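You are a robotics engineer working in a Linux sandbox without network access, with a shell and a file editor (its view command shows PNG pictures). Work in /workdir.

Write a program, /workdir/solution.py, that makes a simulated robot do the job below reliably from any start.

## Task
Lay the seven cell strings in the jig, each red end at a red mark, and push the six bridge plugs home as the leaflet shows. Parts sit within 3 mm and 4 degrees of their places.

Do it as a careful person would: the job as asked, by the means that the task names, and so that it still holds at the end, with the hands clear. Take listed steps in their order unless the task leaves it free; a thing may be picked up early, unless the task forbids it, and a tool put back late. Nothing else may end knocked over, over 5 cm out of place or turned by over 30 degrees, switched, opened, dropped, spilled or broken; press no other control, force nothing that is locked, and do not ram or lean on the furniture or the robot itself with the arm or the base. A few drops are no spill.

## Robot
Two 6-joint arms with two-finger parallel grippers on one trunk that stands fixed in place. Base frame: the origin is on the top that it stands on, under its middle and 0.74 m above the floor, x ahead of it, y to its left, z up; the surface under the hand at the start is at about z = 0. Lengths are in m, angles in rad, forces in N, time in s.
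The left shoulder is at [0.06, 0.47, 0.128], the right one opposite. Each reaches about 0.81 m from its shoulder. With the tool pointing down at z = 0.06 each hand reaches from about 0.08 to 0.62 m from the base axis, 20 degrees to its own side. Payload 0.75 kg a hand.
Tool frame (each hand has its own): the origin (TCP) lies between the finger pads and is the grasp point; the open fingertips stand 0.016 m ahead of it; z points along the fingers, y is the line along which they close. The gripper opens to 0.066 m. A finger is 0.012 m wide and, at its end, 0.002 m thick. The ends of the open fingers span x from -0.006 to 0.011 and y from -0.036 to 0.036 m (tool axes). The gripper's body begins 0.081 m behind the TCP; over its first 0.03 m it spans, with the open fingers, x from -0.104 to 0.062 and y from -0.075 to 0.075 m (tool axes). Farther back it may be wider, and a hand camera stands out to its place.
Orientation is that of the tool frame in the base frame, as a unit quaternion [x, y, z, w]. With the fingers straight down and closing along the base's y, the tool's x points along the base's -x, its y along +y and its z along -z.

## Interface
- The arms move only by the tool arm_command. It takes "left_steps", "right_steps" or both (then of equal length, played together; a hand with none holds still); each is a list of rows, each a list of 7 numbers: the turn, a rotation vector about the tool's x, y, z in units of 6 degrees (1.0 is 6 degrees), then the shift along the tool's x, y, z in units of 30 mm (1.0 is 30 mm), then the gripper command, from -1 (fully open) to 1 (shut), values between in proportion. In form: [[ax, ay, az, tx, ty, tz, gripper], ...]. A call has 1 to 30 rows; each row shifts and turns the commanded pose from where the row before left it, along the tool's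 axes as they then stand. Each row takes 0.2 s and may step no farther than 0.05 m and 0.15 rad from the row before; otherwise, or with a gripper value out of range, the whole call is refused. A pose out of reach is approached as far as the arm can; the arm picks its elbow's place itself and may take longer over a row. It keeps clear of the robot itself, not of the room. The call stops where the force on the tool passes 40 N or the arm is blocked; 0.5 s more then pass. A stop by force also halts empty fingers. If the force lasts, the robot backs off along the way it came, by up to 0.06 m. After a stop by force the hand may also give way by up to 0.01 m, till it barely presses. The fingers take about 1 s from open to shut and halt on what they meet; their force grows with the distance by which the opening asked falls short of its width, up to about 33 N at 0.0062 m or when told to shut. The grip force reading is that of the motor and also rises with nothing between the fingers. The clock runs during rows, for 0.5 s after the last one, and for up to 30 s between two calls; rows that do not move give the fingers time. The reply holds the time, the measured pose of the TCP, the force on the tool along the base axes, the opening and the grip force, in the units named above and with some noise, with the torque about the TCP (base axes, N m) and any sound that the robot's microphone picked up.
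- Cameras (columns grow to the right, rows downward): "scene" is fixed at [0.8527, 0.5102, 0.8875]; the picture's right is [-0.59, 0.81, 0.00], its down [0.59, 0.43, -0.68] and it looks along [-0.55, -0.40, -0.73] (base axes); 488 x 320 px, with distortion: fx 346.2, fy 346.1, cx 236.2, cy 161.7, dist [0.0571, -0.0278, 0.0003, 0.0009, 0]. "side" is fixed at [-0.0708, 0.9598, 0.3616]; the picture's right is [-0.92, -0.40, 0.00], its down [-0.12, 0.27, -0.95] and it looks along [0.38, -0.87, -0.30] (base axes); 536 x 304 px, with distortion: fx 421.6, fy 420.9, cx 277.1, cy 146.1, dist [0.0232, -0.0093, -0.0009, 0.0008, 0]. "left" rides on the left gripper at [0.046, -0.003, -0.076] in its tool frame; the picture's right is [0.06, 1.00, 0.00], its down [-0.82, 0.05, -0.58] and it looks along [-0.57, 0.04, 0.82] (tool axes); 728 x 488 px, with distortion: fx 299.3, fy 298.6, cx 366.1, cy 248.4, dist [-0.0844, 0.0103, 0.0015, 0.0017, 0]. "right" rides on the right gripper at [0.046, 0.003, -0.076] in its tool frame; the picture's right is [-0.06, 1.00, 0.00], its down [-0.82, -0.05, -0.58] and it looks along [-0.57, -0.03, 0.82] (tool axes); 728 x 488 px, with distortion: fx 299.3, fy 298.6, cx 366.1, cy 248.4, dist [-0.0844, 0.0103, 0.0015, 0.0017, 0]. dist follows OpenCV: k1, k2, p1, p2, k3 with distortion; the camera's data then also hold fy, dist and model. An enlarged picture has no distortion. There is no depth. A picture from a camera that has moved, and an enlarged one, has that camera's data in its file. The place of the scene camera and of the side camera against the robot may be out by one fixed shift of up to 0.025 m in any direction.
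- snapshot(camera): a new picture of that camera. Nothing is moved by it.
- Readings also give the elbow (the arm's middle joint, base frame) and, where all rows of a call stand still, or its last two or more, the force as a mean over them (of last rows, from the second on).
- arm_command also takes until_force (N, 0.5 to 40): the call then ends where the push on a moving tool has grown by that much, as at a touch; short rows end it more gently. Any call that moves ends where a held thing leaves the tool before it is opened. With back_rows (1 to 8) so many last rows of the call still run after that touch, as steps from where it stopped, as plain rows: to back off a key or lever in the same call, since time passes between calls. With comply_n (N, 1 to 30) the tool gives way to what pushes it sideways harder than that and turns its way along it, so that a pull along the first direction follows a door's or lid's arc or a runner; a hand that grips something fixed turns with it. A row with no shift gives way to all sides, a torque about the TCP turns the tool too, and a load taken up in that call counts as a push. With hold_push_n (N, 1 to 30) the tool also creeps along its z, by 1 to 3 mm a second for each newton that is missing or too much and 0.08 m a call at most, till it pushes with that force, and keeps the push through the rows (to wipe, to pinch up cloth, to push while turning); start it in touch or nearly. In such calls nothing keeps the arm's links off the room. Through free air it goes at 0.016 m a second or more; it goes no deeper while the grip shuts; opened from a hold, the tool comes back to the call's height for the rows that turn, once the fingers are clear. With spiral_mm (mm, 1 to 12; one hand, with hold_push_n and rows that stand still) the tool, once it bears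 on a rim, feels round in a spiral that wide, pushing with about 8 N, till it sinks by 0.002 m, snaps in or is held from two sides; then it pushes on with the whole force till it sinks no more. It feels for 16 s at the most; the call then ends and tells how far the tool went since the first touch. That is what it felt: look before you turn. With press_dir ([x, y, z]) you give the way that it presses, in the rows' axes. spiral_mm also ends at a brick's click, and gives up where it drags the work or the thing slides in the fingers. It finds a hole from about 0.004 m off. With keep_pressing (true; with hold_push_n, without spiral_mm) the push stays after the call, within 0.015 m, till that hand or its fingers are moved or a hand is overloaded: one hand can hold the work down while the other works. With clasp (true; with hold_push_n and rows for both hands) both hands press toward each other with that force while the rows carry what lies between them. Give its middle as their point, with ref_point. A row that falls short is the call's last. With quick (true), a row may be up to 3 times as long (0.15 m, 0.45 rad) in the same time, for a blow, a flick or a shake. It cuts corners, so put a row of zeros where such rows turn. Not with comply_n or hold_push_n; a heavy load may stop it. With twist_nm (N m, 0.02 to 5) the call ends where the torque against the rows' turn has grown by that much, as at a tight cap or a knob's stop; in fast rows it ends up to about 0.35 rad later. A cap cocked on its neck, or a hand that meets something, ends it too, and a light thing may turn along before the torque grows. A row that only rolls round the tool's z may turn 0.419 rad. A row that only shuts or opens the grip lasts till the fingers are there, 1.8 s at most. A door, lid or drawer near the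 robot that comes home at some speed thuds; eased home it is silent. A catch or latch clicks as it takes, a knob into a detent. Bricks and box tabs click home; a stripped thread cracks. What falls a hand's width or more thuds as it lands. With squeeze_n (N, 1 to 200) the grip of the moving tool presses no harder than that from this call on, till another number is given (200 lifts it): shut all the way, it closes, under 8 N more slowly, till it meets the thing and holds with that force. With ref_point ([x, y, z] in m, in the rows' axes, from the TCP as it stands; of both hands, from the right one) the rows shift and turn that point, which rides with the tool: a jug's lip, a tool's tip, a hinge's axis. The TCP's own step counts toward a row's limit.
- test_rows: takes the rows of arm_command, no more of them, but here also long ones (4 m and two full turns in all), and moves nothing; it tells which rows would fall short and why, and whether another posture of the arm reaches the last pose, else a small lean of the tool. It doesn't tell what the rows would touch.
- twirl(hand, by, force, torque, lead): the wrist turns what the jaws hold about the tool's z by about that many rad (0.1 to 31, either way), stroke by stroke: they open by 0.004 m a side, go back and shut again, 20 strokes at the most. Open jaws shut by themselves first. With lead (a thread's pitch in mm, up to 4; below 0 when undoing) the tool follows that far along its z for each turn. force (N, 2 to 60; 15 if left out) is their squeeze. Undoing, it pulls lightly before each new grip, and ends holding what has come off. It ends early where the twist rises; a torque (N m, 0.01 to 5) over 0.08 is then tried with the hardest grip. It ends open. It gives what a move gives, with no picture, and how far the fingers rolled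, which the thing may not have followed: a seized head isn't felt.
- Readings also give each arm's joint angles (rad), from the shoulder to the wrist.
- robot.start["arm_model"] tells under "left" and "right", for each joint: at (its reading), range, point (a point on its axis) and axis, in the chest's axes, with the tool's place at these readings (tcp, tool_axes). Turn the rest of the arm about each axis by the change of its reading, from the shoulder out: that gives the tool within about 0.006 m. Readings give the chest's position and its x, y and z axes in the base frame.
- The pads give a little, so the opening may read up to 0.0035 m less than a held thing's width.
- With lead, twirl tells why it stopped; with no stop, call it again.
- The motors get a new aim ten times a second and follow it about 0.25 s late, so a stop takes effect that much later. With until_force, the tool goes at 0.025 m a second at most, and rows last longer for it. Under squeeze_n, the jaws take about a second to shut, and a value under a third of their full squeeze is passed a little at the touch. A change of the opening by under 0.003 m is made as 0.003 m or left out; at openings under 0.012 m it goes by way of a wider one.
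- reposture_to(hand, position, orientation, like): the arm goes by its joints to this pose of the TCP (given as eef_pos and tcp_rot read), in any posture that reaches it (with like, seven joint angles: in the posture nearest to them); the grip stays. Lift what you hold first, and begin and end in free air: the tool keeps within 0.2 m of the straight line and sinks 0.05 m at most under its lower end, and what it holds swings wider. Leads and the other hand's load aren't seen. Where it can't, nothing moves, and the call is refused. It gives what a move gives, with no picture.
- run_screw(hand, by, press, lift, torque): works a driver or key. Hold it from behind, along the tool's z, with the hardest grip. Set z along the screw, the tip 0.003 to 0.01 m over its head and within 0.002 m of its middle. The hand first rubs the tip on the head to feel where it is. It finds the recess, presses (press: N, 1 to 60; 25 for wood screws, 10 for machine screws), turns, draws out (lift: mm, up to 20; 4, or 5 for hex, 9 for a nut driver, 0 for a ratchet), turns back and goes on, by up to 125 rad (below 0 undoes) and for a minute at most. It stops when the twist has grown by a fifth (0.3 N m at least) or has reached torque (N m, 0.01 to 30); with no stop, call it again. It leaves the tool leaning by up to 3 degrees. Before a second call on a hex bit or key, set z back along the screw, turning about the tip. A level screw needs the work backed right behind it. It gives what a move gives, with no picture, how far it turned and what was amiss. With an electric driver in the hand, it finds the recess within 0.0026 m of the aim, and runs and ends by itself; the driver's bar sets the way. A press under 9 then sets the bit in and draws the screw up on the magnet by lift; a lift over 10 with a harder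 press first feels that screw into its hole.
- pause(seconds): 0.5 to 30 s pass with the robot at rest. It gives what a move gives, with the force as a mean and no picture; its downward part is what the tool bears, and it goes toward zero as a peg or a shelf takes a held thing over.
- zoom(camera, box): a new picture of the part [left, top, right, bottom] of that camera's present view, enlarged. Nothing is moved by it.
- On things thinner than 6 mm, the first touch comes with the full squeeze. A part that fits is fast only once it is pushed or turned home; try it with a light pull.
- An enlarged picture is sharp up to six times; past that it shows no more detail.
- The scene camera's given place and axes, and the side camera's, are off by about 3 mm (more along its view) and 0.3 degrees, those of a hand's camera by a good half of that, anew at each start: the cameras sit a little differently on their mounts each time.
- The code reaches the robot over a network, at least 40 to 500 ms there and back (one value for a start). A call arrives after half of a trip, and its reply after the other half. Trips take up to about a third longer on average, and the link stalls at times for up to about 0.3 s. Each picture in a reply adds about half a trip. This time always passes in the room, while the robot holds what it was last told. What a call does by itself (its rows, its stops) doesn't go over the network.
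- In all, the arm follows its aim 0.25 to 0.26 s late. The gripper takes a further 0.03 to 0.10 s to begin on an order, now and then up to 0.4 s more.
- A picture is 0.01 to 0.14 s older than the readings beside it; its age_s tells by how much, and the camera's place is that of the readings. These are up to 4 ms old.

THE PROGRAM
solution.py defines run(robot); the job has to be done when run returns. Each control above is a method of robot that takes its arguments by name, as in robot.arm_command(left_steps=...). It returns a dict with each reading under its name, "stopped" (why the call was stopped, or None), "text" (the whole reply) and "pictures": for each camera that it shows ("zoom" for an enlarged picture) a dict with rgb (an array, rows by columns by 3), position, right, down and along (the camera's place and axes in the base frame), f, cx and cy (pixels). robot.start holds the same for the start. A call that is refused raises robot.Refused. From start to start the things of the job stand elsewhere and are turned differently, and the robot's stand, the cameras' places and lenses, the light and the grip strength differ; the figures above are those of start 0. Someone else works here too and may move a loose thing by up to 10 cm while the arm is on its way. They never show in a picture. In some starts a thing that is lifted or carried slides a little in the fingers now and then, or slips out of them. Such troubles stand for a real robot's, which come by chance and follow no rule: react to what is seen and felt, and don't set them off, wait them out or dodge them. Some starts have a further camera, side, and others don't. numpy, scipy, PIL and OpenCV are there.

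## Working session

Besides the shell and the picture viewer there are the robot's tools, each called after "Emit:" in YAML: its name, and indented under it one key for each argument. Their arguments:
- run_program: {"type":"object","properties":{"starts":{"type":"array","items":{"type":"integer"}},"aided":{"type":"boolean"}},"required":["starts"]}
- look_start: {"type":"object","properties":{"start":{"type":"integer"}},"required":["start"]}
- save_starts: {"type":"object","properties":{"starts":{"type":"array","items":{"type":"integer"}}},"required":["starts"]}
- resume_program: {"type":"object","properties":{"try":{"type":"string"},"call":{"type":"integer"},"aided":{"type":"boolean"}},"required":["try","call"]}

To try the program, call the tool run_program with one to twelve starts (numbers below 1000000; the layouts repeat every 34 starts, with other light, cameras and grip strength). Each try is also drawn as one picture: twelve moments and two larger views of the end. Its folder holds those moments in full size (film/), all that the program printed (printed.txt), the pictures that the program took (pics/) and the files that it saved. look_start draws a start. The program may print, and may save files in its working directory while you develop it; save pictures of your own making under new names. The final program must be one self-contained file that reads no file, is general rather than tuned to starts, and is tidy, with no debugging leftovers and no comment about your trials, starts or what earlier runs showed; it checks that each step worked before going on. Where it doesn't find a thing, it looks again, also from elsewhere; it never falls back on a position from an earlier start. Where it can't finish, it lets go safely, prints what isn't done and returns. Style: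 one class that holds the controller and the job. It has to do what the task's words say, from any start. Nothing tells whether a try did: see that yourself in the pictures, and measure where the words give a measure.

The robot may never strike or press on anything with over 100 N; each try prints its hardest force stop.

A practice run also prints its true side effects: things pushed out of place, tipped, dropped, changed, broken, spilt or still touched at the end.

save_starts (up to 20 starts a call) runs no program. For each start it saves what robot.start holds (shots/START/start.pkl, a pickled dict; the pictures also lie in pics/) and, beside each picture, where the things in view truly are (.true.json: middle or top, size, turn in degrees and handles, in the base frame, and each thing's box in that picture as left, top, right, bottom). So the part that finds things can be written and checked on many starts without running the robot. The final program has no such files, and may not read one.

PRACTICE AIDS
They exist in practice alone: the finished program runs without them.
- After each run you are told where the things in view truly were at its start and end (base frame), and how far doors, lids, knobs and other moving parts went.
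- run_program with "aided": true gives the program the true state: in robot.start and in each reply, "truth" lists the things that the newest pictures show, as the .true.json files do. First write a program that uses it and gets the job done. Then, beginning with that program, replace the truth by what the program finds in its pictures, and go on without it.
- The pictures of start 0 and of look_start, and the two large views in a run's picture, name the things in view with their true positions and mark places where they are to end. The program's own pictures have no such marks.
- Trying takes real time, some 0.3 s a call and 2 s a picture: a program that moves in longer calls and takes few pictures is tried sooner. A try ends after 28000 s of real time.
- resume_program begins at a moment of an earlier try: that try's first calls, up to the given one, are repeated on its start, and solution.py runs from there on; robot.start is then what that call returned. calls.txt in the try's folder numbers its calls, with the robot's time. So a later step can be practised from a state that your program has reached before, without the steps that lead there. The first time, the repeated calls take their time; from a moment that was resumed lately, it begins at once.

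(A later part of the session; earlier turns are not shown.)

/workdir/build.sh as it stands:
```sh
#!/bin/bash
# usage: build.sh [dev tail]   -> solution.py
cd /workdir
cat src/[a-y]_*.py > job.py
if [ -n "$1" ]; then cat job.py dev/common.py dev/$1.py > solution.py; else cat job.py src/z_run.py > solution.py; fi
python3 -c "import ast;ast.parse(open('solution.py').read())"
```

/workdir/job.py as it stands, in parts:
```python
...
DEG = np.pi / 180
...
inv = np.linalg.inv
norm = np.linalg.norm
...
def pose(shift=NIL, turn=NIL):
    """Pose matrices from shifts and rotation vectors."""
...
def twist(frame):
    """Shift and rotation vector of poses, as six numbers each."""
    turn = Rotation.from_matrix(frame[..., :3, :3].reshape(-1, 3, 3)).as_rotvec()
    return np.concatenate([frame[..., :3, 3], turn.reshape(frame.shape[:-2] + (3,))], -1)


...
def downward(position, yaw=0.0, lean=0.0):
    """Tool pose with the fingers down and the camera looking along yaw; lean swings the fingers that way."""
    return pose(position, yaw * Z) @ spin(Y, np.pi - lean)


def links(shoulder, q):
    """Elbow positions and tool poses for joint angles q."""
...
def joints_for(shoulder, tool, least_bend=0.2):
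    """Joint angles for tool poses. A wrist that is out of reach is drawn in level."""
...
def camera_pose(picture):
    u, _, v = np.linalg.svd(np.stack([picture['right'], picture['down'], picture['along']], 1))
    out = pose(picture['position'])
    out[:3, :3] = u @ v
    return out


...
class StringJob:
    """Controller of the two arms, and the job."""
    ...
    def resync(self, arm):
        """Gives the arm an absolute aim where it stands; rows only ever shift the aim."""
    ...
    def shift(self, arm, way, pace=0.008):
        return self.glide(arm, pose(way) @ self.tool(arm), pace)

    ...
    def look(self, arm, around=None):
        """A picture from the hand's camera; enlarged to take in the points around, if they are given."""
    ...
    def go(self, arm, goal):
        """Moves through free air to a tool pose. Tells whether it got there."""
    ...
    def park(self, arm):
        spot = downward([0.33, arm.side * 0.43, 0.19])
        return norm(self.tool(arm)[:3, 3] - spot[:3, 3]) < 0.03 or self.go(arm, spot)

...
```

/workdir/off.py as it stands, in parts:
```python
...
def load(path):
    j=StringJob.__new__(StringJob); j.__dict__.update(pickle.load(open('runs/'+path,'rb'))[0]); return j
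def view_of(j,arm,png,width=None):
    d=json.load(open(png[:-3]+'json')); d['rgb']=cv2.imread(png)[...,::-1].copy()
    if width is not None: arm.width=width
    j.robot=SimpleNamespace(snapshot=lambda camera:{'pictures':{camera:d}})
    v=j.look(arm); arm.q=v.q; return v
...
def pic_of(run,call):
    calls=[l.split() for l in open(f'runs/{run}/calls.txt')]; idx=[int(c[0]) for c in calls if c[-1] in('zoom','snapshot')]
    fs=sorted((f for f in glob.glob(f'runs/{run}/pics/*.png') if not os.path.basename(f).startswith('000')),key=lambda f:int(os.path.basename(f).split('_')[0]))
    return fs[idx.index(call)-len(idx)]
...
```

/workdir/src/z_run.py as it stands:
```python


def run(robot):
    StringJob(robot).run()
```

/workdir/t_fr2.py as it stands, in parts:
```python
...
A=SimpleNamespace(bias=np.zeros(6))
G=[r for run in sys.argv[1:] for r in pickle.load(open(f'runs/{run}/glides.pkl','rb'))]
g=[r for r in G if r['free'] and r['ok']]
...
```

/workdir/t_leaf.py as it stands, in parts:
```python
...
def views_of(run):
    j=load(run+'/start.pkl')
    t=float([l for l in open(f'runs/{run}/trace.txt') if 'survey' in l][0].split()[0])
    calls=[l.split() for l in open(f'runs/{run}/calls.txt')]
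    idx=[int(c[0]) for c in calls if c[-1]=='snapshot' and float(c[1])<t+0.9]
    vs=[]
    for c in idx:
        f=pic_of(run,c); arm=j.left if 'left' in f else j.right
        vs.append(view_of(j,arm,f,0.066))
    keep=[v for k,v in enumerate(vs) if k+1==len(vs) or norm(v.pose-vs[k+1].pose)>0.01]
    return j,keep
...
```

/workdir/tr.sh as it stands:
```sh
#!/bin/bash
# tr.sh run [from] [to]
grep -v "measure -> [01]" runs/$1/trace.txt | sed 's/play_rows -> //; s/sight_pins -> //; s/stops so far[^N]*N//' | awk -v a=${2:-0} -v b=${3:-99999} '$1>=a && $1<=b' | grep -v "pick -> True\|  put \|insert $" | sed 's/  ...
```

```bash
cd /workdir && ./tr.sh 036_start20 640 760 | grep -v "measure" | cut -c1-150; echo; ./tr.sh 036_start25 815 960 | grep -v measure | cut -c1-150
```

```text
 663.1 [-0.6 -0.8 14.5] rot [ 0.9 0.7 -0.3] jig wide 1.00 22 [1.1 0.6 0.9]
 671.2 settle -> True off [ 0.8 -1.9 -1.5]
 671.2 [ 1.3 -1.3 1.6] rot [ 1.1 -0.4 -0.7] jig wide 1.00 16 [1. 0.8 1.2]
 678.6 settle -> True off [1.1 0.3 2. ]
 678.6 [2.8 1.1 5.1] rot [0.3 0.3 0.4] jig wide 1.00 15 [1. 0.8 1.2]
 686.0 settle -> True off [-1.2 0.2 -1.7]
 686.0 [-0. 0.8 1.4] rot [ 0.3 -0.2 0.3] jig wide 0.00 0 [1. 0.8 1.2]
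 688.0 press right lean 49.8
 689.3 f 3 tip [-0.3 0.4 0.2] rot [ 0.5 0.4 -0.3] F 10.1 
 690.2 [1.3 2.1 1.6] rot [-0.5 -0. -0.2] jig wide 0.00 0 [1. 0.8 1.2]
 692.5 [0.9 2. 5.7] rot [-0.5 -0.2 -0.3] jig wide 1.00 18 [0.7 0.7 1.1]
 698.5 [1.5 0.8 4. ] rot [ 0.2 0.2 -0.1] jig wide 0.94 15 [0.7 0.7 1.1]
 698.5 [1.4 0.8 4. ] rot [ 0.2 0.2 -0.1] jig wide 1.00 15 [0.7 0.7 1.1]
 698.5 [1.3 0.9 4.1] rot [ 0.2 0.2 -0.1] jig wide 1.00 16 [0.8 0.6 1.1]
 701.5 press right lean 49.5
 702.9 f 3 tip [-0.1 -0.6 -0.5] rot [ 0.5 0.5 -0.1] F 10.4 
 703.7 [-0. 1.8 1.9] rot [-0.6 -0.4 -0.1] jig wide 0.00 0 [0.8 0.6 1.1]
 706.2 [-0.5 1.3 3.3] rot [-0.6 -0.6 -0. ] jig wide 0.00 0 [0.8 0.6 1.1]
 713.6 [0.5 1.2 4.2] rot [-0.2 -0.1 0.3] jig wide 1.00 12 [0.8 0.6 1.1]
 713.6 [0.5 1.2 4.4] rot [-0.2 -0.1 0.3] jig wide 1.00 12 [0.8 0.6 1.1]
 713.6 [0.5 1.3 4.4] rot [-0.2 -0.1 0.3] jig wide 1.00 12 [0.8 0.6 1.1]
 716.5 press right lean 49.5
 717.9 f 3 tip [ 0.4 -0.1 -0.4] rot [ 0.9 0.7 -0.6] F 7.1 
 718.7 [2.5 3.1 1.6] rot [-1.4 -0.6 -0.8] jig wide 0.92 11 [0.8 0.6 1.1]
 721.1 [ 2.7 5.4 12.3] rot [-2.8 -0.1 -0.1] jig wide 1.00 18 [1.4 0.8 0.3]
 728.7 [2.3 1.8 3.5] rot [ 0. -0.2 -0.2] jig wide 1.00 17 [0.8 0.6 1. ]
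 736.1 settle -> True off [ 0.7 -1.1 1.5]
 736.1 [ 2.7 -0.1 4.3] rot [-0.4 0.2 -0.1] jig wide 1.00 16 [1. 0.6 1. ]
 743.6 settle -> True off [-2. 0.3 1. ]
 743.6 [0.3 0.8 4.4] rot [ 0.1 -0.2 0.2] jig wide 0.00 0 [1. 0.6 1. ]
 745.6 press right lean 49.8
 747.0 f 3 tip [ 0.7 -0.9 0.9] rot [ 0.5 0.5 -0.3] F 8.4 
 747.8 [2.7 1. 1.6] rot [-0.5 -0.2 0.1] jig wide 1.00 13 [1. 0.6 1. ]
 750.2 [3.6 0.3 7.4] rot [-0.3 0. 0.2] jig wide 1.00 21 [0.9 0.8 0.9]
 754.9 [0.2 1. 2.5] rot [ 0.3 -0.3 -0.3] jig wide 0.00 0 [0.9 0.8 0.9]
 754.9 [0.1 1. 2.5] rot [ 0.5 -0.3 -0.4] jig wide 0.00 0 [0.9 0.8 0.9]
 754.9 [0.1 1.1 2.5] rot [ 0.3 -0.3 -0.3] jig wide 0.00 0 [0.9 0.8 0.9]
 757.7 press right lean 49.6
 759.1 f 3 tip [ 0.6 -0.4 0.1] rot [ 1.2 0.8 -0.7] F 9.0 
 759.9 [0.6 2.7 2.2] rot [-1.4 -0.8 -0.9] jig wide 0.00 0 [0.9 0.8 0.9]

 834.5 [-3.2 0.6 16.7] rot [-0.7 0.6 0.3] jig wide 1.00 26 [ 2. -0.8 1. ]
 846.0 settle -> True off [-0.5 0.3 -4.3]
 846.0 [-0.3 0.8 -2.1] rot [-0.3 -0.1 0.1] jig wide 1.00 21 [ 2. -0.9 0.9]
 856.7 settle -> False off [-0.1 2.9 5.4]
 856.7 insert -> False
 860.6 [-2.9 -1.9 4.3] rot [ 0.9 -0.5 -0.8] jig wide 1.00 22 [ 2.1 -0.8 0.8]
 871.7 [-0.6 1.5 2.2] rot [-0.1 -0.2 0.5] jig wide 1.00 21 [ 1.8 -0.8 0.9]
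 881.4 settle -> True off [-0.2 -1.5 -2.2]
 881.4 [-1.1 -0.4 0.3] rot [-0.8 -0.5 -0.1] jig wide 1.00 22 [ 1.9 -0.9 0.7]
 891.1 [-0. 0.6 2.7] rot [0.7 0.1 0. ] jig wide 1.00 21 [ 2.1 -1. 1. ]
 894.2 press right lean 49.2
 895.9 f 3 tip [-0.9 0.4 -2.3] rot [ 1.4 1.5 -0.7] F 5.6 
 897.0 [-1.8 3.9 0.2] rot [-1. -1.9 -1.4] jig wide 1.00 14 [ 2.1 -1. 1. ]
 900.6 [-1.4 5.6 12.5] rot [-2.8 -1.4 -0.7] jig wide 1.00 28 [ 2.2 -0.6 1.1]
 910.6 settle -> True off [0.2 2.1 0.8]
 910.6 [0.4 2.8 3.7] rot [-0. 0.1 0. ] jig wide 1.00 26 [ 2. -0.9 1. ]
 915.2 [-0.4 0.1 1.7] rot [ 0.5 0.1 -0.3] jig wide 1.00 25 [ 2. -0.6 0.8]
 918.4 press right lean 49.2
 920.0 f 3 tip [ 1.2 0.6 -0. ] rot [ 1.2 1.2 -0.8] F 9.1 
 921.1 [2.3 1.8 2.4] rot [-1.4 -1.1 -1.1] jig wide 1.00 25 [ 2.1 -0.9 1. ]
 924.9 [ 2.4 2.7 10.9] rot [-2.1 -1. -1. ] jig wide 1.00 32 [ 2. -0.6 1. ]
 929.9 [0.1 0.3 2.7] rot [ 0.6 -0. -0.4] jig wide 1.00 23 [ 1.9 -0.6 0.9]
 933.2 press right lean 49.1
 934.9 f 3 tip [1.5 0.8 0.7] rot [ 1.3 0.6 -0.3] F 9.6 
 936.1 [1.9 5.6 0.8] rot [-2.9 -0.5 0.3] jig wide 1.00 18 [ 2. -0.8 0.9]
 939.7 [ 2.7 6.5 10.3] rot [-2.7 -0.1 -0.2] jig wide 1.00 30 [ 2. -0.7 0.9]
 949.6 settle -> True off [ 0.9 -0.6 -2. ]
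 949.6 [ 2.1 -0.6 1.6] rot [ 0.9 0.2 -0.3] jig wide 1.00 25 [ 2. -0.9 1. ]
 959.3 [1. 2.5 4. ] rot [-0.7 0.2 0.4] jig wide 1.00 26 [ 1.9 -0.8 1.1]
```

```bash
cd /workdir && cat > t_q.py <<'E'
from off import *
np.set_printoptions(precision=1)
for run in sys.argv[1:]:
    j=load(run+'/start.pkl'); G=pickle.load(open(f'runs/{run}/glides.pkl','rb'))
    calls=[l.split() for l in open(f'runs/{run}/calls.txt')]
    idx=[int(c[0]) for c in calls if c[-1] in('zoom','snapshot')]
    fs=sorted((f for f in glob.glob(f'runs/{run}/pics/*.png') if not os.path.basename(f).startswith('000')),key=lambda f:int(os.path.basename(f).split('_')[0]))
    T=np.array([float(c[1]) for c in calls]); D=[]
    for g in G:
        k=int(np.argmin(abs(T-g['t'])))
        while k+1<len(calls) and calls[k+1][-1] in('zoom','snapshot'): k+=1
        k+=1
        if k+1>=len(calls) or calls[k+1][-1] not in('zoom','snapshot'): continue
        try: f=fs[idx.index(int(calls[k+1][0]))-len(idx)]
        except IndexError: continue
        d=json.load(open(f[:-3]+'json')); arm=getattr(j,g['arm'])
        q=joints_for(arm.shoulder,camera_pose(d)@inv(arm.read_mount))
        a,b=links(arm.shoulder,q)[1],links(arm.shoulder,g['q1'])[1]
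        D.append(np.r_[g['t'],(q-g['q1'])*1e3,(a-b)[:3,3]*1e3,g['free']])
    D=np.array(D); D=D[abs(D[:,1:7]).max(1)<30]
    print(run,len(D),'mean',D[:,1:10].mean(0),'std',D[:,1:10].std(0))
    print(D[(D[:,0]>660)&(D[:,0]<760)])
E
python3 t_q.py 036_start20 036_start25; cat runs/036_start20/pics/$(ls runs/036_start20/pics | grep zoom.json | tail -1)
```

```text
036_start20 89 mean [-0.3  3.6 -8.2  0.4  1.8 -2.4  0.8  0.6  0.5] std [1.2 2.5 5.2 1.3 1.7 3.3 0.5 0.5 0.4]
[[669.8  -0.3   7.6 -16.7   2.6   3.2  -7.3   0.8   1.6   0.7   1. ]
 [677.2  -1.3   5.8 -12.9   1.2   2.2  -5.    1.4   0.8   0.7   1. ]
 [684.6  -1.4   6.2 -12.8   1.2   3.1  -4.6   1.3   0.6   0.4   1. ]
 [690.2   0.2   4.2 -10.7   1.2   2.5  -3.2   0.4   1.1   1.    0. ]
 [697.1  -0.7   4.1 -11.3   0.2   1.8  -3.8   1.    1.    1.4   1. ]
 [703.7  -1.3   4.9 -11.9   1.    3.5  -4.2   1.3   0.5   1.    0. ]
 [712.2  -0.6   3.9 -10.5   1.6   1.3  -4.9   0.8   1.1   1.1   1. ]
 [718.7  -0.8   6.3 -12.3   2.    3.5  -5.5   0.9   0.7   0.1   0. ]
 [727.3  -1.3   5.6 -11.3   0.4   1.3  -4.1   1.3   0.7   0.4   1. ]
 [734.8  -1.2   5.2 -10.8   1.5   1.8  -4.2   1.1   0.7   0.4   1. ]
 [742.2  -1.4   5.3 -11.6  -0.5   1.8  -4.7   1.5   0.6   0.8   1. ]
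 [747.8  -0.8   6.3 -12.1   1.9   2.6  -4.9   0.9   0.8   0.    0. ]
 [753.5  -0.8   7.3 -15.8   1.7   3.9  -6.2   1.1   1.1   0.7   1. ]
 [759.9  -1.4   4.3 -11.3   1.3   1.5  -4.7   1.3   0.8   1.1   0. ]]
036_start25 80 mean [ 0.4  1.3 -4.4  0.8  2.8 -1.  -0.   0.4  0.5] std [1.  2.8 5.  1.2 2.6 2.3 0.4 0.4 0.4]
[[661.7  -0.4   0.4  -2.7   0.1   1.7   0.    0.3   0.    0.6   1. ]
 [670.8   0.5  -0.3  -3.5   0.5   3.7   0.1  -0.2   0.3   1.2   1. ]
 [677.8  -0.5   0.3  -0.3  -1.2   0.4  -0.3   0.4  -0.4  -0.1   0. ]
 [686.3   0.1   1.6  -3.   -0.1   2.    1.1   0.1   0.2  -0.    1. ]
 [702.4   1.1   1.5  -5.6  -0.6   3.3   1.2  -0.1   0.7   0.9   0. ]]
{"position": [0.2139, -0.0747, 0.1717], "right": [-0.0626, 0.998, 0.0046], "down": [0.8221, 0.049, 0.5671], "along": [0.5658, 0.0393, -0.8236], "f": 775.4, "cx": 388.2, "cy": 449.4, "age_s": 0.051}
```

```bash
cd /workdir && cat > dev/kin.py <<'E'
def run(robot):
    np.set_printoptions(precision=1)
    j=StringJob(robot); out=[]
    for a in j.arms: j.resync(a)
    r=robot.snapshot(camera='right'); print(list(r.keys()), r['text'][:300])
    print(robot.start['chest position'], robot.start['chest axes']); pickle.dump({k:v for k,v in robot.start.items() if k!='pictures'},open('st.pkl','wb'))
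    j.park(j.left); a=j.right
    for p,yaw,lean in (([.3,-.3,.12],0,0),([.3,-.1,.12],0,20),([.4,0,.12],0,0),([.45,.05,.12],180,-50),([.25,0,.12],90,-42),([.25,-.45,.1],0,0),([.55,-.35,.1],0,30)):
        ok=j.go(a,downward(p,yaw*DEG,lean*DEG))
        for k in range(3):
            j.shift(a,-.003*Z)
            E=pose(j.reply['right_eef_pos'],Rotation.from_quat(j.reply['right_tcp_rot']).as_rotvec()); F=links(a.shoulder,a.q)[1]
            v=j.look(a); C=links(a.shoulder,v.q)[1]
            r=robot.pause(seconds=.5)
            E2=pose(r['right_eef_pos'],Rotation.from_quat(r['right_tcp_rot']).as_rotvec())
            print(ok,'eef-fk',(E-F)[:3,3]*1e3,twist(E@inv(F))[3:]*1e3,'cam-eef',(C-E)[:3,3]*1e3,twist(C@inv(E))[3:]*1e3,'later',(E2-E)[:3,3]*1e3, j.reply['right_joint angles'][2])
            out.append((a.q.copy(),E,C))
    pickle.dump(out,open('kin.pkl','wb'))
E
./build.sh kin
```

```text
(no output)
```

Emit:
run_program:
  starts: [20,25]

```text
start 20: the program ran to its end; ended at 88 s after 76 calls; force stops 0; side effects: none; picture: runs/037_start20/film.png
truly, at the start (base frame, m): short cell string middle [0.326, 0.429, 0.011], turned 62.0 degrees; short cell string middle [0.403, 0.306, 0.011], turned 90.0 degrees; short cell string middle [0.343, 0.244, 0.011], turned 91.0 degrees; short cell string middle [0.399, 0.17, 0.011], turned -101.0 degrees; short cell string middle [0.291, -0.265, 0.011], turned -94.0 degrees; short cell string middle [0.25, -0.355, 0.011], turned -87.0 degrees; short cell string middle [0.265, -0.543, 0.011], turned -72.0 degrees; bridge plug middle [0.478, -0.301, 0.027], turned -90.0 degrees; bridge plug middle [0.537, -0.187, 0.006], turned -173.0 degrees; bridge plug middle [0.478, -0.363, 0.027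], turned -90.0 degrees; bridge plug middle [0.591, -0.35, 0.006], turned -115.0 degrees; bridge plug middle [0.39, -0.442, 0.006], turned -51.0 degrees; bridge plug middle [0.482, -0.548, 0.006], turned -84.0 degrees; bridge plug holder middle [0.5, -0.363, 0.011], turned -90.0 degrees; leaflet middle [0.616, 0.075, 0.133], turned -89.0 degrees
truly, at the end (base frame, m): short cell string middle [0.326, 0.429, 0.011], turned 62.0 degrees; short cell string middle [0.403, 0.306, 0.011], turned 90.0 degrees; short cell string middle [0.343, 0.244, 0.011], turned 91.0 degrees; short cell string middle [0.399, 0.17, 0.011], turned -101.0 degrees; short cell string middle [0.291, -0.265, 0.011], turned -94.0 degrees; short cell string middle [0.25, -0.355, 0.011], turned -87.0 degrees; short cell string middle [0.265, -0.543, 0.011], turned -72.0 degrees; bridge plug middle [0.478, -0.301, 0.027], turned -90.0 degrees; bridge plug middle [0.537, -0.187, 0.006], turned -173.0 degrees; bridge plug middle [0.478, -0.363, 0.027], turned -90.0 degrees; bridge plug middle [0.591, -0.35, 0.006], turned -115.0 degrees; bridge plug middle [0.39, -0.442, 0.006], turned -51.0 degrees; bridge plug middle [0.482, -0.548, 0.006], turned -84.0 degrees; bridge plug holder middle [0.5, -0.363, 0.011], turned -90.0 degrees; leaflet middle [0.616, 0.075, 0.133], turned -89.0 degrees
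['stopped', 'text', 'taken', 'pictures'] taken
[-0.0001, -0.0, 0.1281] [[1.0, -0.0002, 0.0], [0.0002, 1.0, 0.0], [0.0, 0.0, 1.0]]
True eef-fk [ 0.3 -0.4  0.2] [-2.1 -1.  -1.2] cam-eef [ 0.3 -0.   0.3] [-0.3  0.8 -0.5] later [-0.2  0.  -0.2] 0.0
True eef-fk [ 0.4 -0.2  0. ] [-0.7 -0.2 -1.2] cam-eef [-0.1 -0.1  0.1] [-1.5 -0.7 -0.6] later [-0.1 -0.1 -0.1] 0.0
True eef-fk [0.8 0.  0.8] [ 1.1 -2.7  0.8] cam-eef [-0.   0.2  0.1] [-1.2 -0.8 -0.5] later [-0.1  0.  -0.2] 0.0
True eef-fk [ 0.1 -0.1  0.8] [ 0.2 -1.1 -1.9] cam-eef [0.6 0.1 0. ] [-0.2  0.7  0.7] later [-0.1 -0.1 -0.2] 0.0
True eef-fk [ 0.1 -0.4  0.3] [ 0.2 -0.7 -0.6] cam-eef [ 0.4  0.4 -0. ] [-1.2  0.6 -0.9] later [-0.1 -0.1 -0.3] 0.0
True eef-fk [ 0.3 -0.1  0.4] [ 0.4  1.  -2.2] cam-eef [ 0.  -0.3  0.1] [-2.  -1.3  1.2] later [-0.1 -0.1 -0.3] 0.0
False eef-fk [0.1 0.1 0.2] [-0.4 -1.6 -0.5] cam-eef [ 0.1 -0.1 -0.2] [-1.   0.2  0.3] later [0.  0.  0.2] 0.0
False eef-fk [-0.3 -0.  -0.1] [-2.  -0.4 -0.4] cam-eef [0.3 0.1 0.2] [-0.2 -0.1  0.1] later [0.  0.  0.2] 0.0
False eef-fk [0.2 0.1 0.5] [-0.4 -1.6 -0.4] cam-eef [-0.1  0.3  0.1] [-0.6  0.2  0.2] later [0.  0.  0.2] 0.0
True eef-fk [-0.4  0.1  0.4] [ 0.2 -0.   1.4] cam-eef [1.4 0.8 0.8] [ 0.3 -3.  -0.2] later [-0.1  0.1  0.1] 0.0
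True eef-fk [-0.4  0.2 -0.4] [ 0.6  0.8 -0.1] cam-eef [2.  0.7 0.7] [ 0.3 -2.1  1. ] later [-0.1  0.   0.1] 0.0
True eef-fk [-0.5  0.1  0.3] [ 2.1  0.2 -0.3] cam-eef [1.7 0.6 0.7] [-0.2 -2.2 -0.1] later [-0.1  0.   0.1] 0.0
False eef-fk [-0.3  0.4  0.1] [ 2.3 -0.1 -1.4] cam-eef [1.  0.6 0.6] [-0.  -1.6  1.4] later [-0.1  0.   0.2] 0.0
False eef-fk [-0.6  0.2  0.4] [2.6 1.  0.2] cam-eef [1.5 0.9 0.9] [-0.8 -3.5 -0.1] later [ 0.  -0.1 -0.4] 0.0
False eef-fk [-0.5  0.4  0.5] [-1.2 -0.9 -0.1] cam-eef [1.3 0.6 0.7] [ 0.8 -1.8  2.3] later [-0.1 -0.1 -0.4] 0.0
True eef-fk [-0.  -0.1  0.3] [ 1.3 -0.7 -0.7] cam-eef [0.2 0.4 0.3] [-1.9  0.1  0.3] later [-0.1  0.   0. ] 0.0
True eef-fk [ 0.5 -0.1  0.7] [ 1.4 -2.7 -0.7] cam-eef [ 0.1  0.2 -0. ] [-1.5  0.7  0.1] later [-0.1  0.  -0.2] 0.0
True eef-fk [0.1 0.6 0.4] [ 1.2 -0.7 -0.7] cam-eef [ 0.2 -0.3  0. ] [-1.7  0.8  1.5] later [-0.1 -0.1 -0.2] 0.0
True eef-fk [ 0.1 -0.4  0.3] [ 1.  -0.  -2.5] cam-eef [0.8 0.1 0.1] [-0.6 -1.5  0.2] later [-0.1  0.  -0.3] 0.0
True eef-fk [ 0.  -0.5 -0.1] [-0.4 -1.9 -1.2] cam-eef [0.9 0.1 0.1] [-0.2  1.3 -1. ] later [-0.1 -0.1 -0.3] 0.0
True eef-fk [ 0.3 -0.5  0.5] [ 1.4 -1.6 -2.3] cam-eef [0.6 0.2 0.1] [-0.7  0.2 -0.7] later [-0.2  0.  -0.3] 0.0

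start 25: the program ran to its end; ended at 112 s after 76 calls; force stops 0; side effects: none; picture: runs/037_start25/film.png
truly, at the start (base frame, m): short cell string middle [0.374, 0.464, 0.011], turned -28.0 degrees; short cell string middle [0.369, 0.326, 0.011], turned 82.0 degrees; short cell string middle [0.269, 0.245, 0.011], turned 83.0 degrees; short cell string middle [0.336, 0.172, 0.011], turned -87.0 degrees; short cell string middle [0.263, -0.261, 0.011], turned 97.0 degrees; short cell string middle [0.343, -0.34, 0.011], turned -89.0 degrees; short cell string middle [0.352, -0.495, 0.011], turned -167.0 degrees; bridge plug middle [0.464, -0.321, 0.027], turned -85.0 degrees; bridge plug middle [0.605, -0.11, 0.006], turned -84.0 degrees; bridge plug middle [0.47, -0.383, 0.027], turned -85.0 degrees; bridge plug middle [0.629, -0.287, 0.006], turned -23.0 degrees; bridge plug middle [0.476, -0.444, 0.027], turned -85.0 degrees; bridge plug middle [0.557, -0.428, 0.006], turned 2.0 degrees; bridge plug holder middle [0.492, -0.381, 0.011], turned -85.0 degrees; leaflet middle [0.623, 0.177, 0.133], turned -93.0 degrees
truly, at the end (base frame, m): short cell string middle [0.374, 0.464, 0.011], turned -28.0 degrees; short cell string middle [0.369, 0.326, 0.011], turned 82.0 degrees; short cell string middle [0.269, 0.245, 0.011], turned 83.0 degrees; short cell string middle [0.336, 0.172, 0.011], turned -87.0 degrees; short cell string middle [0.263, -0.261, 0.011], turned 97.0 degrees; short cell string middle [0.343, -0.34, 0.011], turned -89.0 degrees; short cell string middle [0.352, -0.495, 0.011], turned -167.0 degrees; bridge plug middle [0.464, -0.321, 0.027], turned -85.0 degrees; bridge plug middle [0.605, -0.11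, 0.006], turned -84.0 degrees; bridge plug middle [0.47, -0.383, 0.027], turned -85.0 degrees; bridge plug middle [0.629, -0.287, 0.006], turned -23.0 degrees; bridge plug middle [0.476, -0.444, 0.027], turned -85.0 degrees; bridge plug middle [0.557, -0.428, 0.006], turned 2.0 degrees; bridge plug holder middle [0.492, -0.381, 0.011], turned -85.0 degrees; leaflet middle [0.623, 0.177, 0.133], turned -93.0 degrees
ped', 'text', 'taken', 'pictures'] taken
[0.0001, 0.0, 0.128] [[1.0, -0.0002, 0.0], [0.0002, 1.0, 0.0], [0.0, 0.0, 1.0]]
True eef-fk [-0.2 -0.  -0.3] [-0.4  0.2 -1.2] cam-eef [-0.1  0.1  0.2] [-0.5  0.3  0.9] later [-0.3 -0.1 -0.3] 0.0
True eef-fk [ 0.1 -0.5  0.1] [-1.   1.1 -1.2] cam-eef [-0.2  0.2 -0.2] [-0.3 -0.  -1. ] later [-0.3 -0.1 -0.4] 0.0
True eef-fk [ 0.1 -0.2  0.2] [ 0.2 -0.6 -1.2] cam-eef [ 0.2  0.1 -0.1] [-0.6  0.3 -0.7] later [-0.3 -0.1 -0.4] 0.0
True eef-fk [-0.6 -0.   0. ] [-1.6  0.7  0.6] cam-eef [-0.  -0.1  0.2] [ 0.5 -0.1 -0.2] later [-0.2 -0.2 -0.5] 0.0
True eef-fk [-0.1 -0.1 -0.2] [-0.3  0.4 -1.4] cam-eef [ 0.1 -0.1  0.2] [-0.5  0.7  0. ] later [-0.1 -0.1 -0.4] 0.0
True eef-fk [0.1 0.  0.3] [ 0.7 -0.8 -0.7] cam-eef [0.3 0.2 0. ] [-1.1  0.3 -0.2] later [-0.2 -0.1 -0.3] 0.0
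False eef-fk [-0.2  0.2  0.7] [-1.6 -1.1  0. ] cam-eef [-0.3  0.3  0. ] [ 2.5  0.1 -0.3] later [0.  0.  0.5] 0.0
False eef-fk [-0.3  0.4  0.1] [ 0.4 -1.1  0. ] cam-eef [0.1 0.2 0.3] [ 0.4  0.1 -0.4] later [0.  0.  0.4] 0.0
False eef-fk [-0.3  0.3 -0.4] [-1.6  0.9  0. ] cam-eef [-0.1  0.2  0.4] [ 1.1 -0.8 -0.8] later [-0.1 -0.1  0.3] 0.0
True eef-fk [ 0.1 -0.3  0.6] [ 2.1 -1.  -0.2] cam-eef [0.2 0.8 0.3] [-1.9  0.6 -1.4] later [-0.2  0.1  0. ] 0.0
True eef-fk [-0.2 -0.4 -0. ] [ 1.  -0.5 -2.9] cam-eef [0.2 0.8 0.3] [-1.6  0.9  0.2] later [-0.2  0.1  0. ] 0.0
True eef-fk [-0.3  0.1  0.4] [ 1.   0.9 -1. ] cam-eef [0.  0.4 0.3] [-0.2 -1.  -1.5] later [-0.2  0.   0.1] 0.0
False eef-fk [-0.6  0.2 -0.8] [-1.2  1.7  0.6] cam-eef [0.1 0.4 0.3] [-1.  -0.8 -1. ] later [-0.2  0.   0. ] 0.0
False eef-fk [-0.2 -0.1 -0.3] [0.9 2.2 0.5] cam-eef [-0.   0.7  0.2] [-1.9 -1.6 -1.9] later [-0.1  0.   0. ] 0.0
False eef-fk [-0.4  0.  -0.7] [ 0.5  1.4 -1.4] cam-eef [-0.2  0.7  0.1] [-1.5  0.1  0.1] later [-0.2 -0.1  0.1] 0.0
True eef-fk [ 0.2 -0.2  0.5] [ 1.2 -1.9 -0.9] cam-eef [-0.2  0.4  0.3] [-0.9  0.8  0.6] later [-0.3 -0.1 -0.3] 0.0
True eef-fk [-0.2 -0.3  0.2] [ 1.2 -1.9 -0.9] cam-eef [0.1 0.3 0.2] [-1.   2.2 -0. ] later [-0.3  0.  -0.3] 0.0
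True eef-fk [ 0.2 -0.3  0.1] [ 1.4 -0.9 -4.8] cam-eef [-0.1  0.2 -0.1] [-1.1  0.4  1.9] later [-0.2 -0.1 -0.4] 0.0
True eef-fk [ 0.3 -0.3  0.5] [ 0.6 -1.8 -1.7] cam-eef [0.2 0.1 0.3] [-0.4  0.5  0.9] later [-0.3  0.1 -0.5] 0.0
True eef-fk [ 0.4 -0.1  0.9] [ 2.6 -1.  -1. ] cam-eef [0.3 0.3 0.3] [-1.2 -0.8 -0.3] later [-0.3  0.  -0.5] 0.0
True eef-fk [-0.2 -0.3 -0.3] [-1.2  1.1 -1.4] cam-eef [0.4 0.  0.3] [ 0.7  0.2 -0.6] later [-0.3  0.  -0.5] 0.0
```

```bash
cd /workdir && cat > dev/kin.py <<'E'
def run(robot):
    np.set_printoptions(precision=1)
    j=StringJob(robot)
    for a in j.arms: j.resync(a)
    j.park(j.left); a=j.right
    def E(r): return pose(r['right_eef_pos'],Rotation.from_quat(r['right_tcp_rot']).as_rotvec())
    for p,yaw,lean in (([.3,-.3,.12],0,0),([.3,-.1,.12],0,20),([.35,0,.12],0,0),([.45,.05,.12],180,-50),([.25,0,.12],90,-30),([.25,-.45,.1],0,0),([.55,-.35,.1],0,30),([.3,-.3,.07],0,0)):
        ok=j.go(a,downward(p,yaw*DEG,lean*DEG)); e=E(j.reply); t=j.reply['time']; out=[]
        for k in range(3):
            r=robot.pause(seconds=.5); out.append(f"{r['time']-t:.1f} {(E(r)-e)[:3,3]*1e3} {norm(twist(E(r)@inv(e))[3:])*1e3:.0f}")
        print(ok,*out)
E
./build.sh kin
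```

```text
(no output)
```

Emit:
run_program:
  starts: [20,25]

```text
start 20: the program ran to its end; ended at 60 s after 36 calls; force stops 0; side effects: none; picture: runs/038_start20/film.png
truly, at the start (base frame, m): short cell string middle [0.326, 0.429, 0.011], turned 62.0 degrees; short cell string middle [0.403, 0.306, 0.011], turned 90.0 degrees; short cell string middle [0.343, 0.244, 0.011], turned 91.0 degrees; short cell string middle [0.399, 0.17, 0.011], turned -101.0 degrees; short cell string middle [0.291, -0.265, 0.011], turned -94.0 degrees; short cell string middle [0.25, -0.355, 0.011], turned -87.0 degrees; short cell string middle [0.265, -0.543, 0.011], turned -72.0 degrees; bridge plug middle [0.478, -0.301, 0.027], turned -90.0 degrees; bridge plug middle [0.537, -0.187, 0.006], turned -173.0 degrees; bridge plug middle [0.478, -0.363, 0.027], turned -90.0 degrees; bridge plug middle [0.591, -0.35, 0.006], turned -115.0 degrees; bridge plug middle [0.39, -0.442, 0.006], turned -51.0 degrees; bridge plug middle [0.482, -0.548, 0.006], turned -84.0 degrees; bridge plug holder middle [0.5, -0.363, 0.011], turned -90.0 degrees; leaflet middle [0.616, 0.075, 0.133], turned -89.0 degrees
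truly, at the end (base frame, m): short cell string middle [0.326, 0.429, 0.011], turned 62.0 degrees; short cell string middle [0.403, 0.306, 0.011], turned 90.0 degrees; short cell string middle [0.343, 0.244, 0.011], turned 91.0 degrees; short cell string middle [0.399, 0.17, 0.011], turned -101.0 degrees; short cell string middle [0.291, -0.265, 0.011], turned -94.0 degrees; short cell string middle [0.25, -0.355, 0.011], turned -87.0 degrees; short cell string middle [0.265, -0.543, 0.011], turned -72.0 degrees; bridge plug middle [0.478, -0.301, 0.027], turned -90.0 degrees; bridge plug middle [0.537, -0.187, 0.006], turned -173.0 degrees; bridge plug middle [0.478, -0.363, 0.027], turned -90.0 degrees; bridge plug middle [0.591, -0.35, 0.006], turned -115.0 degrees; bridge plug middle [0.39, -0.442, 0.006], turned -51.0 degrees; bridge plug middle [0.482, -0.548, 0.006], turned -84.0 degrees; bridge plug holder middle [0.5, -0.363, 0.011], turned -90.0 degrees
True 1.1 [-0.2  0.  -0.2] 2 2.1 [-0.3 -0.1 -0.4] 3 3.2 [-0.4 -0.1 -0.5] 3
True 1.1 [0.1 0.2 0.1] 0 2.3 [0.1 0.4 0.2] 0 3.4 [0.2 0.5 0.4] 3
True 1.1 [0.1 0.2 0.1] 0 2.2 [0.2 0.2 0.1] 0 3.3 [0.3 0.2 0.1] 0
True 1.0 [-0.1  0.  -0.1] 0 2.1 [-0.1  0.1 -0.2] 2 3.2 [-0.2  0.1 -0.3] 2
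False 4.3 [-0.3  0.1 -0.4] 2 5.4 [-0.2 -0.1 -0.6] 2 6.4 [-0.3 -0.1 -0.7] 2
True 1.1 [-0.2  0.  -0.1] 3 2.2 [-0.4  0.  -0.2] 3 3.3 [-0.5 -0.1 -0.3] 3
True 1.0 [0.8 1.2 0.5] 5 2.1 [0.9 1.2 0.6] 5 3.2 [1.1 1.2 0.6] 5
True 1.0 [-0.3 -0.2 -0.1] 0 2.1 [-0.5 -0.2 -0.1] 2 3.2 [-0.5 -0.2 -0.2] 2

start 25: the program ran to its end; ended at 70 s after 36 calls; force stops 0; side effects: none; picture: runs/038_start25/film.png
truly, at the start (base frame, m): short cell string middle [0.374, 0.464, 0.011], turned -28.0 degrees; short cell string middle [0.369, 0.326, 0.011], turned 82.0 degrees; short cell string middle [0.269, 0.245, 0.011], turned 83.0 degrees; short cell string middle [0.336, 0.172, 0.011], turned -87.0 degrees; short cell string middle [0.263, -0.261, 0.011], turned 97.0 degrees; short cell string middle [0.343, -0.34, 0.011], turned -89.0 degrees; short cell string middle [0.352, -0.495, 0.011], turned -167.0 degrees; bridge plug middle [0.464, -0.321, 0.027], turned -85.0 degrees; bridge plug middle [0.605, -0.11, 0.006], turned -84.0 degrees; bridge plug middle [0.47, -0.383, 0.027], turned -85.0 degrees; bridge plug middle [0.629, -0.287, 0.006], turned -23.0 degrees; bridge plug middle [0.476, -0.444, 0.027], turned -85.0 degrees; bridge plug middle [0.557, -0.428, 0.006], turned 2.0 degrees; bridge plug holder middle [0.492, -0.381, 0.011], turned -85.0 degrees; leaflet middle [0.623, 0.177, 0.133], turned -93.0 degrees
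truly, at the end (base frame, m): short cell string middle [0.374, 0.464, 0.011], turned -28.0 degrees; short cell string middle [0.369, 0.326, 0.011], turned 82.0 degrees; short cell string middle [0.269, 0.245, 0.011], turned 83.0 degrees; short cell string middle [0.336, 0.172, 0.011], turned -87.0 degrees; short cell string middle [0.263, -0.261, 0.011], turned 97.0 degrees; short cell string middle [0.343, -0.34, 0.011], turned -89.0 degrees; short cell string middle [0.352, -0.495, 0.011], turned -167.0 degrees; bridge plug middle [0.464, -0.321, 0.027], turned -85.0 degrees; bridge plug middle [0.605, -0.11, 0.006], turned -84.0 degrees; bridge plug middle [0.47, -0.383, 0.027], turned -85.0 degrees; bridge plug middle [0.629, -0.287, 0.006], turned -23.0 degrees; bridge plug middle [0.476, -0.444, 0.027], turned -85.0 degrees; bridge plug middle [0.557, -0.428, 0.006], turned 2.0 degrees; bridge plug holder middle [0.492, -0.381, 0.011], turned -85.0 degrees; leaflet middle [0.623, 0.177, 0.133], turned -93.0 degrees
True 1.4 [-0.3 -0.1 -0.1] 0 2.7 [-0.5 -0.1 -0.2] 2 4.1 [-0.7 -0.4 -0.4] 2
True 1.3 [0.  0.4 0.1] 3 2.7 [0.1 0.9 0.7] 3 4.1 [0.1 1.1 0.8] 3
True 1.4 [0.2 0.1 0.2] 0 2.7 [0.3 0.2 0.2] 0 4.1 [0.5 0.3 0.3] 0
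True 1.4 [ 0.   0.2 -0.4] 4 2.8 [-0.1  0.  -0.7] 4 4.2 [-0.2  0.  -1. ] 4
False 5.5 [-0.2  0.1 -1.4] 6 6.9 [-0.3  0.1 -1.6] 6 8.3 [-0.4  0.1 -1.9] 7
True 1.6 [-0.8 -0.2 -0.1] 2 3.0 [-1.  -0.3 -0.2] 2 4.3 [-1.2 -0.4 -0.3] 2
True 1.4 [0.8 0.3 0.2] 2 2.8 [1.  0.4 0.4] 2 4.1 [1.3 0.4 0.6] 2
True 1.3 [-0.6  0.1 -0.3] 2 2.7 [-0.9  0.  -0.4] 2 4.1 [-1.1 -0.1 -0.5] 3
```

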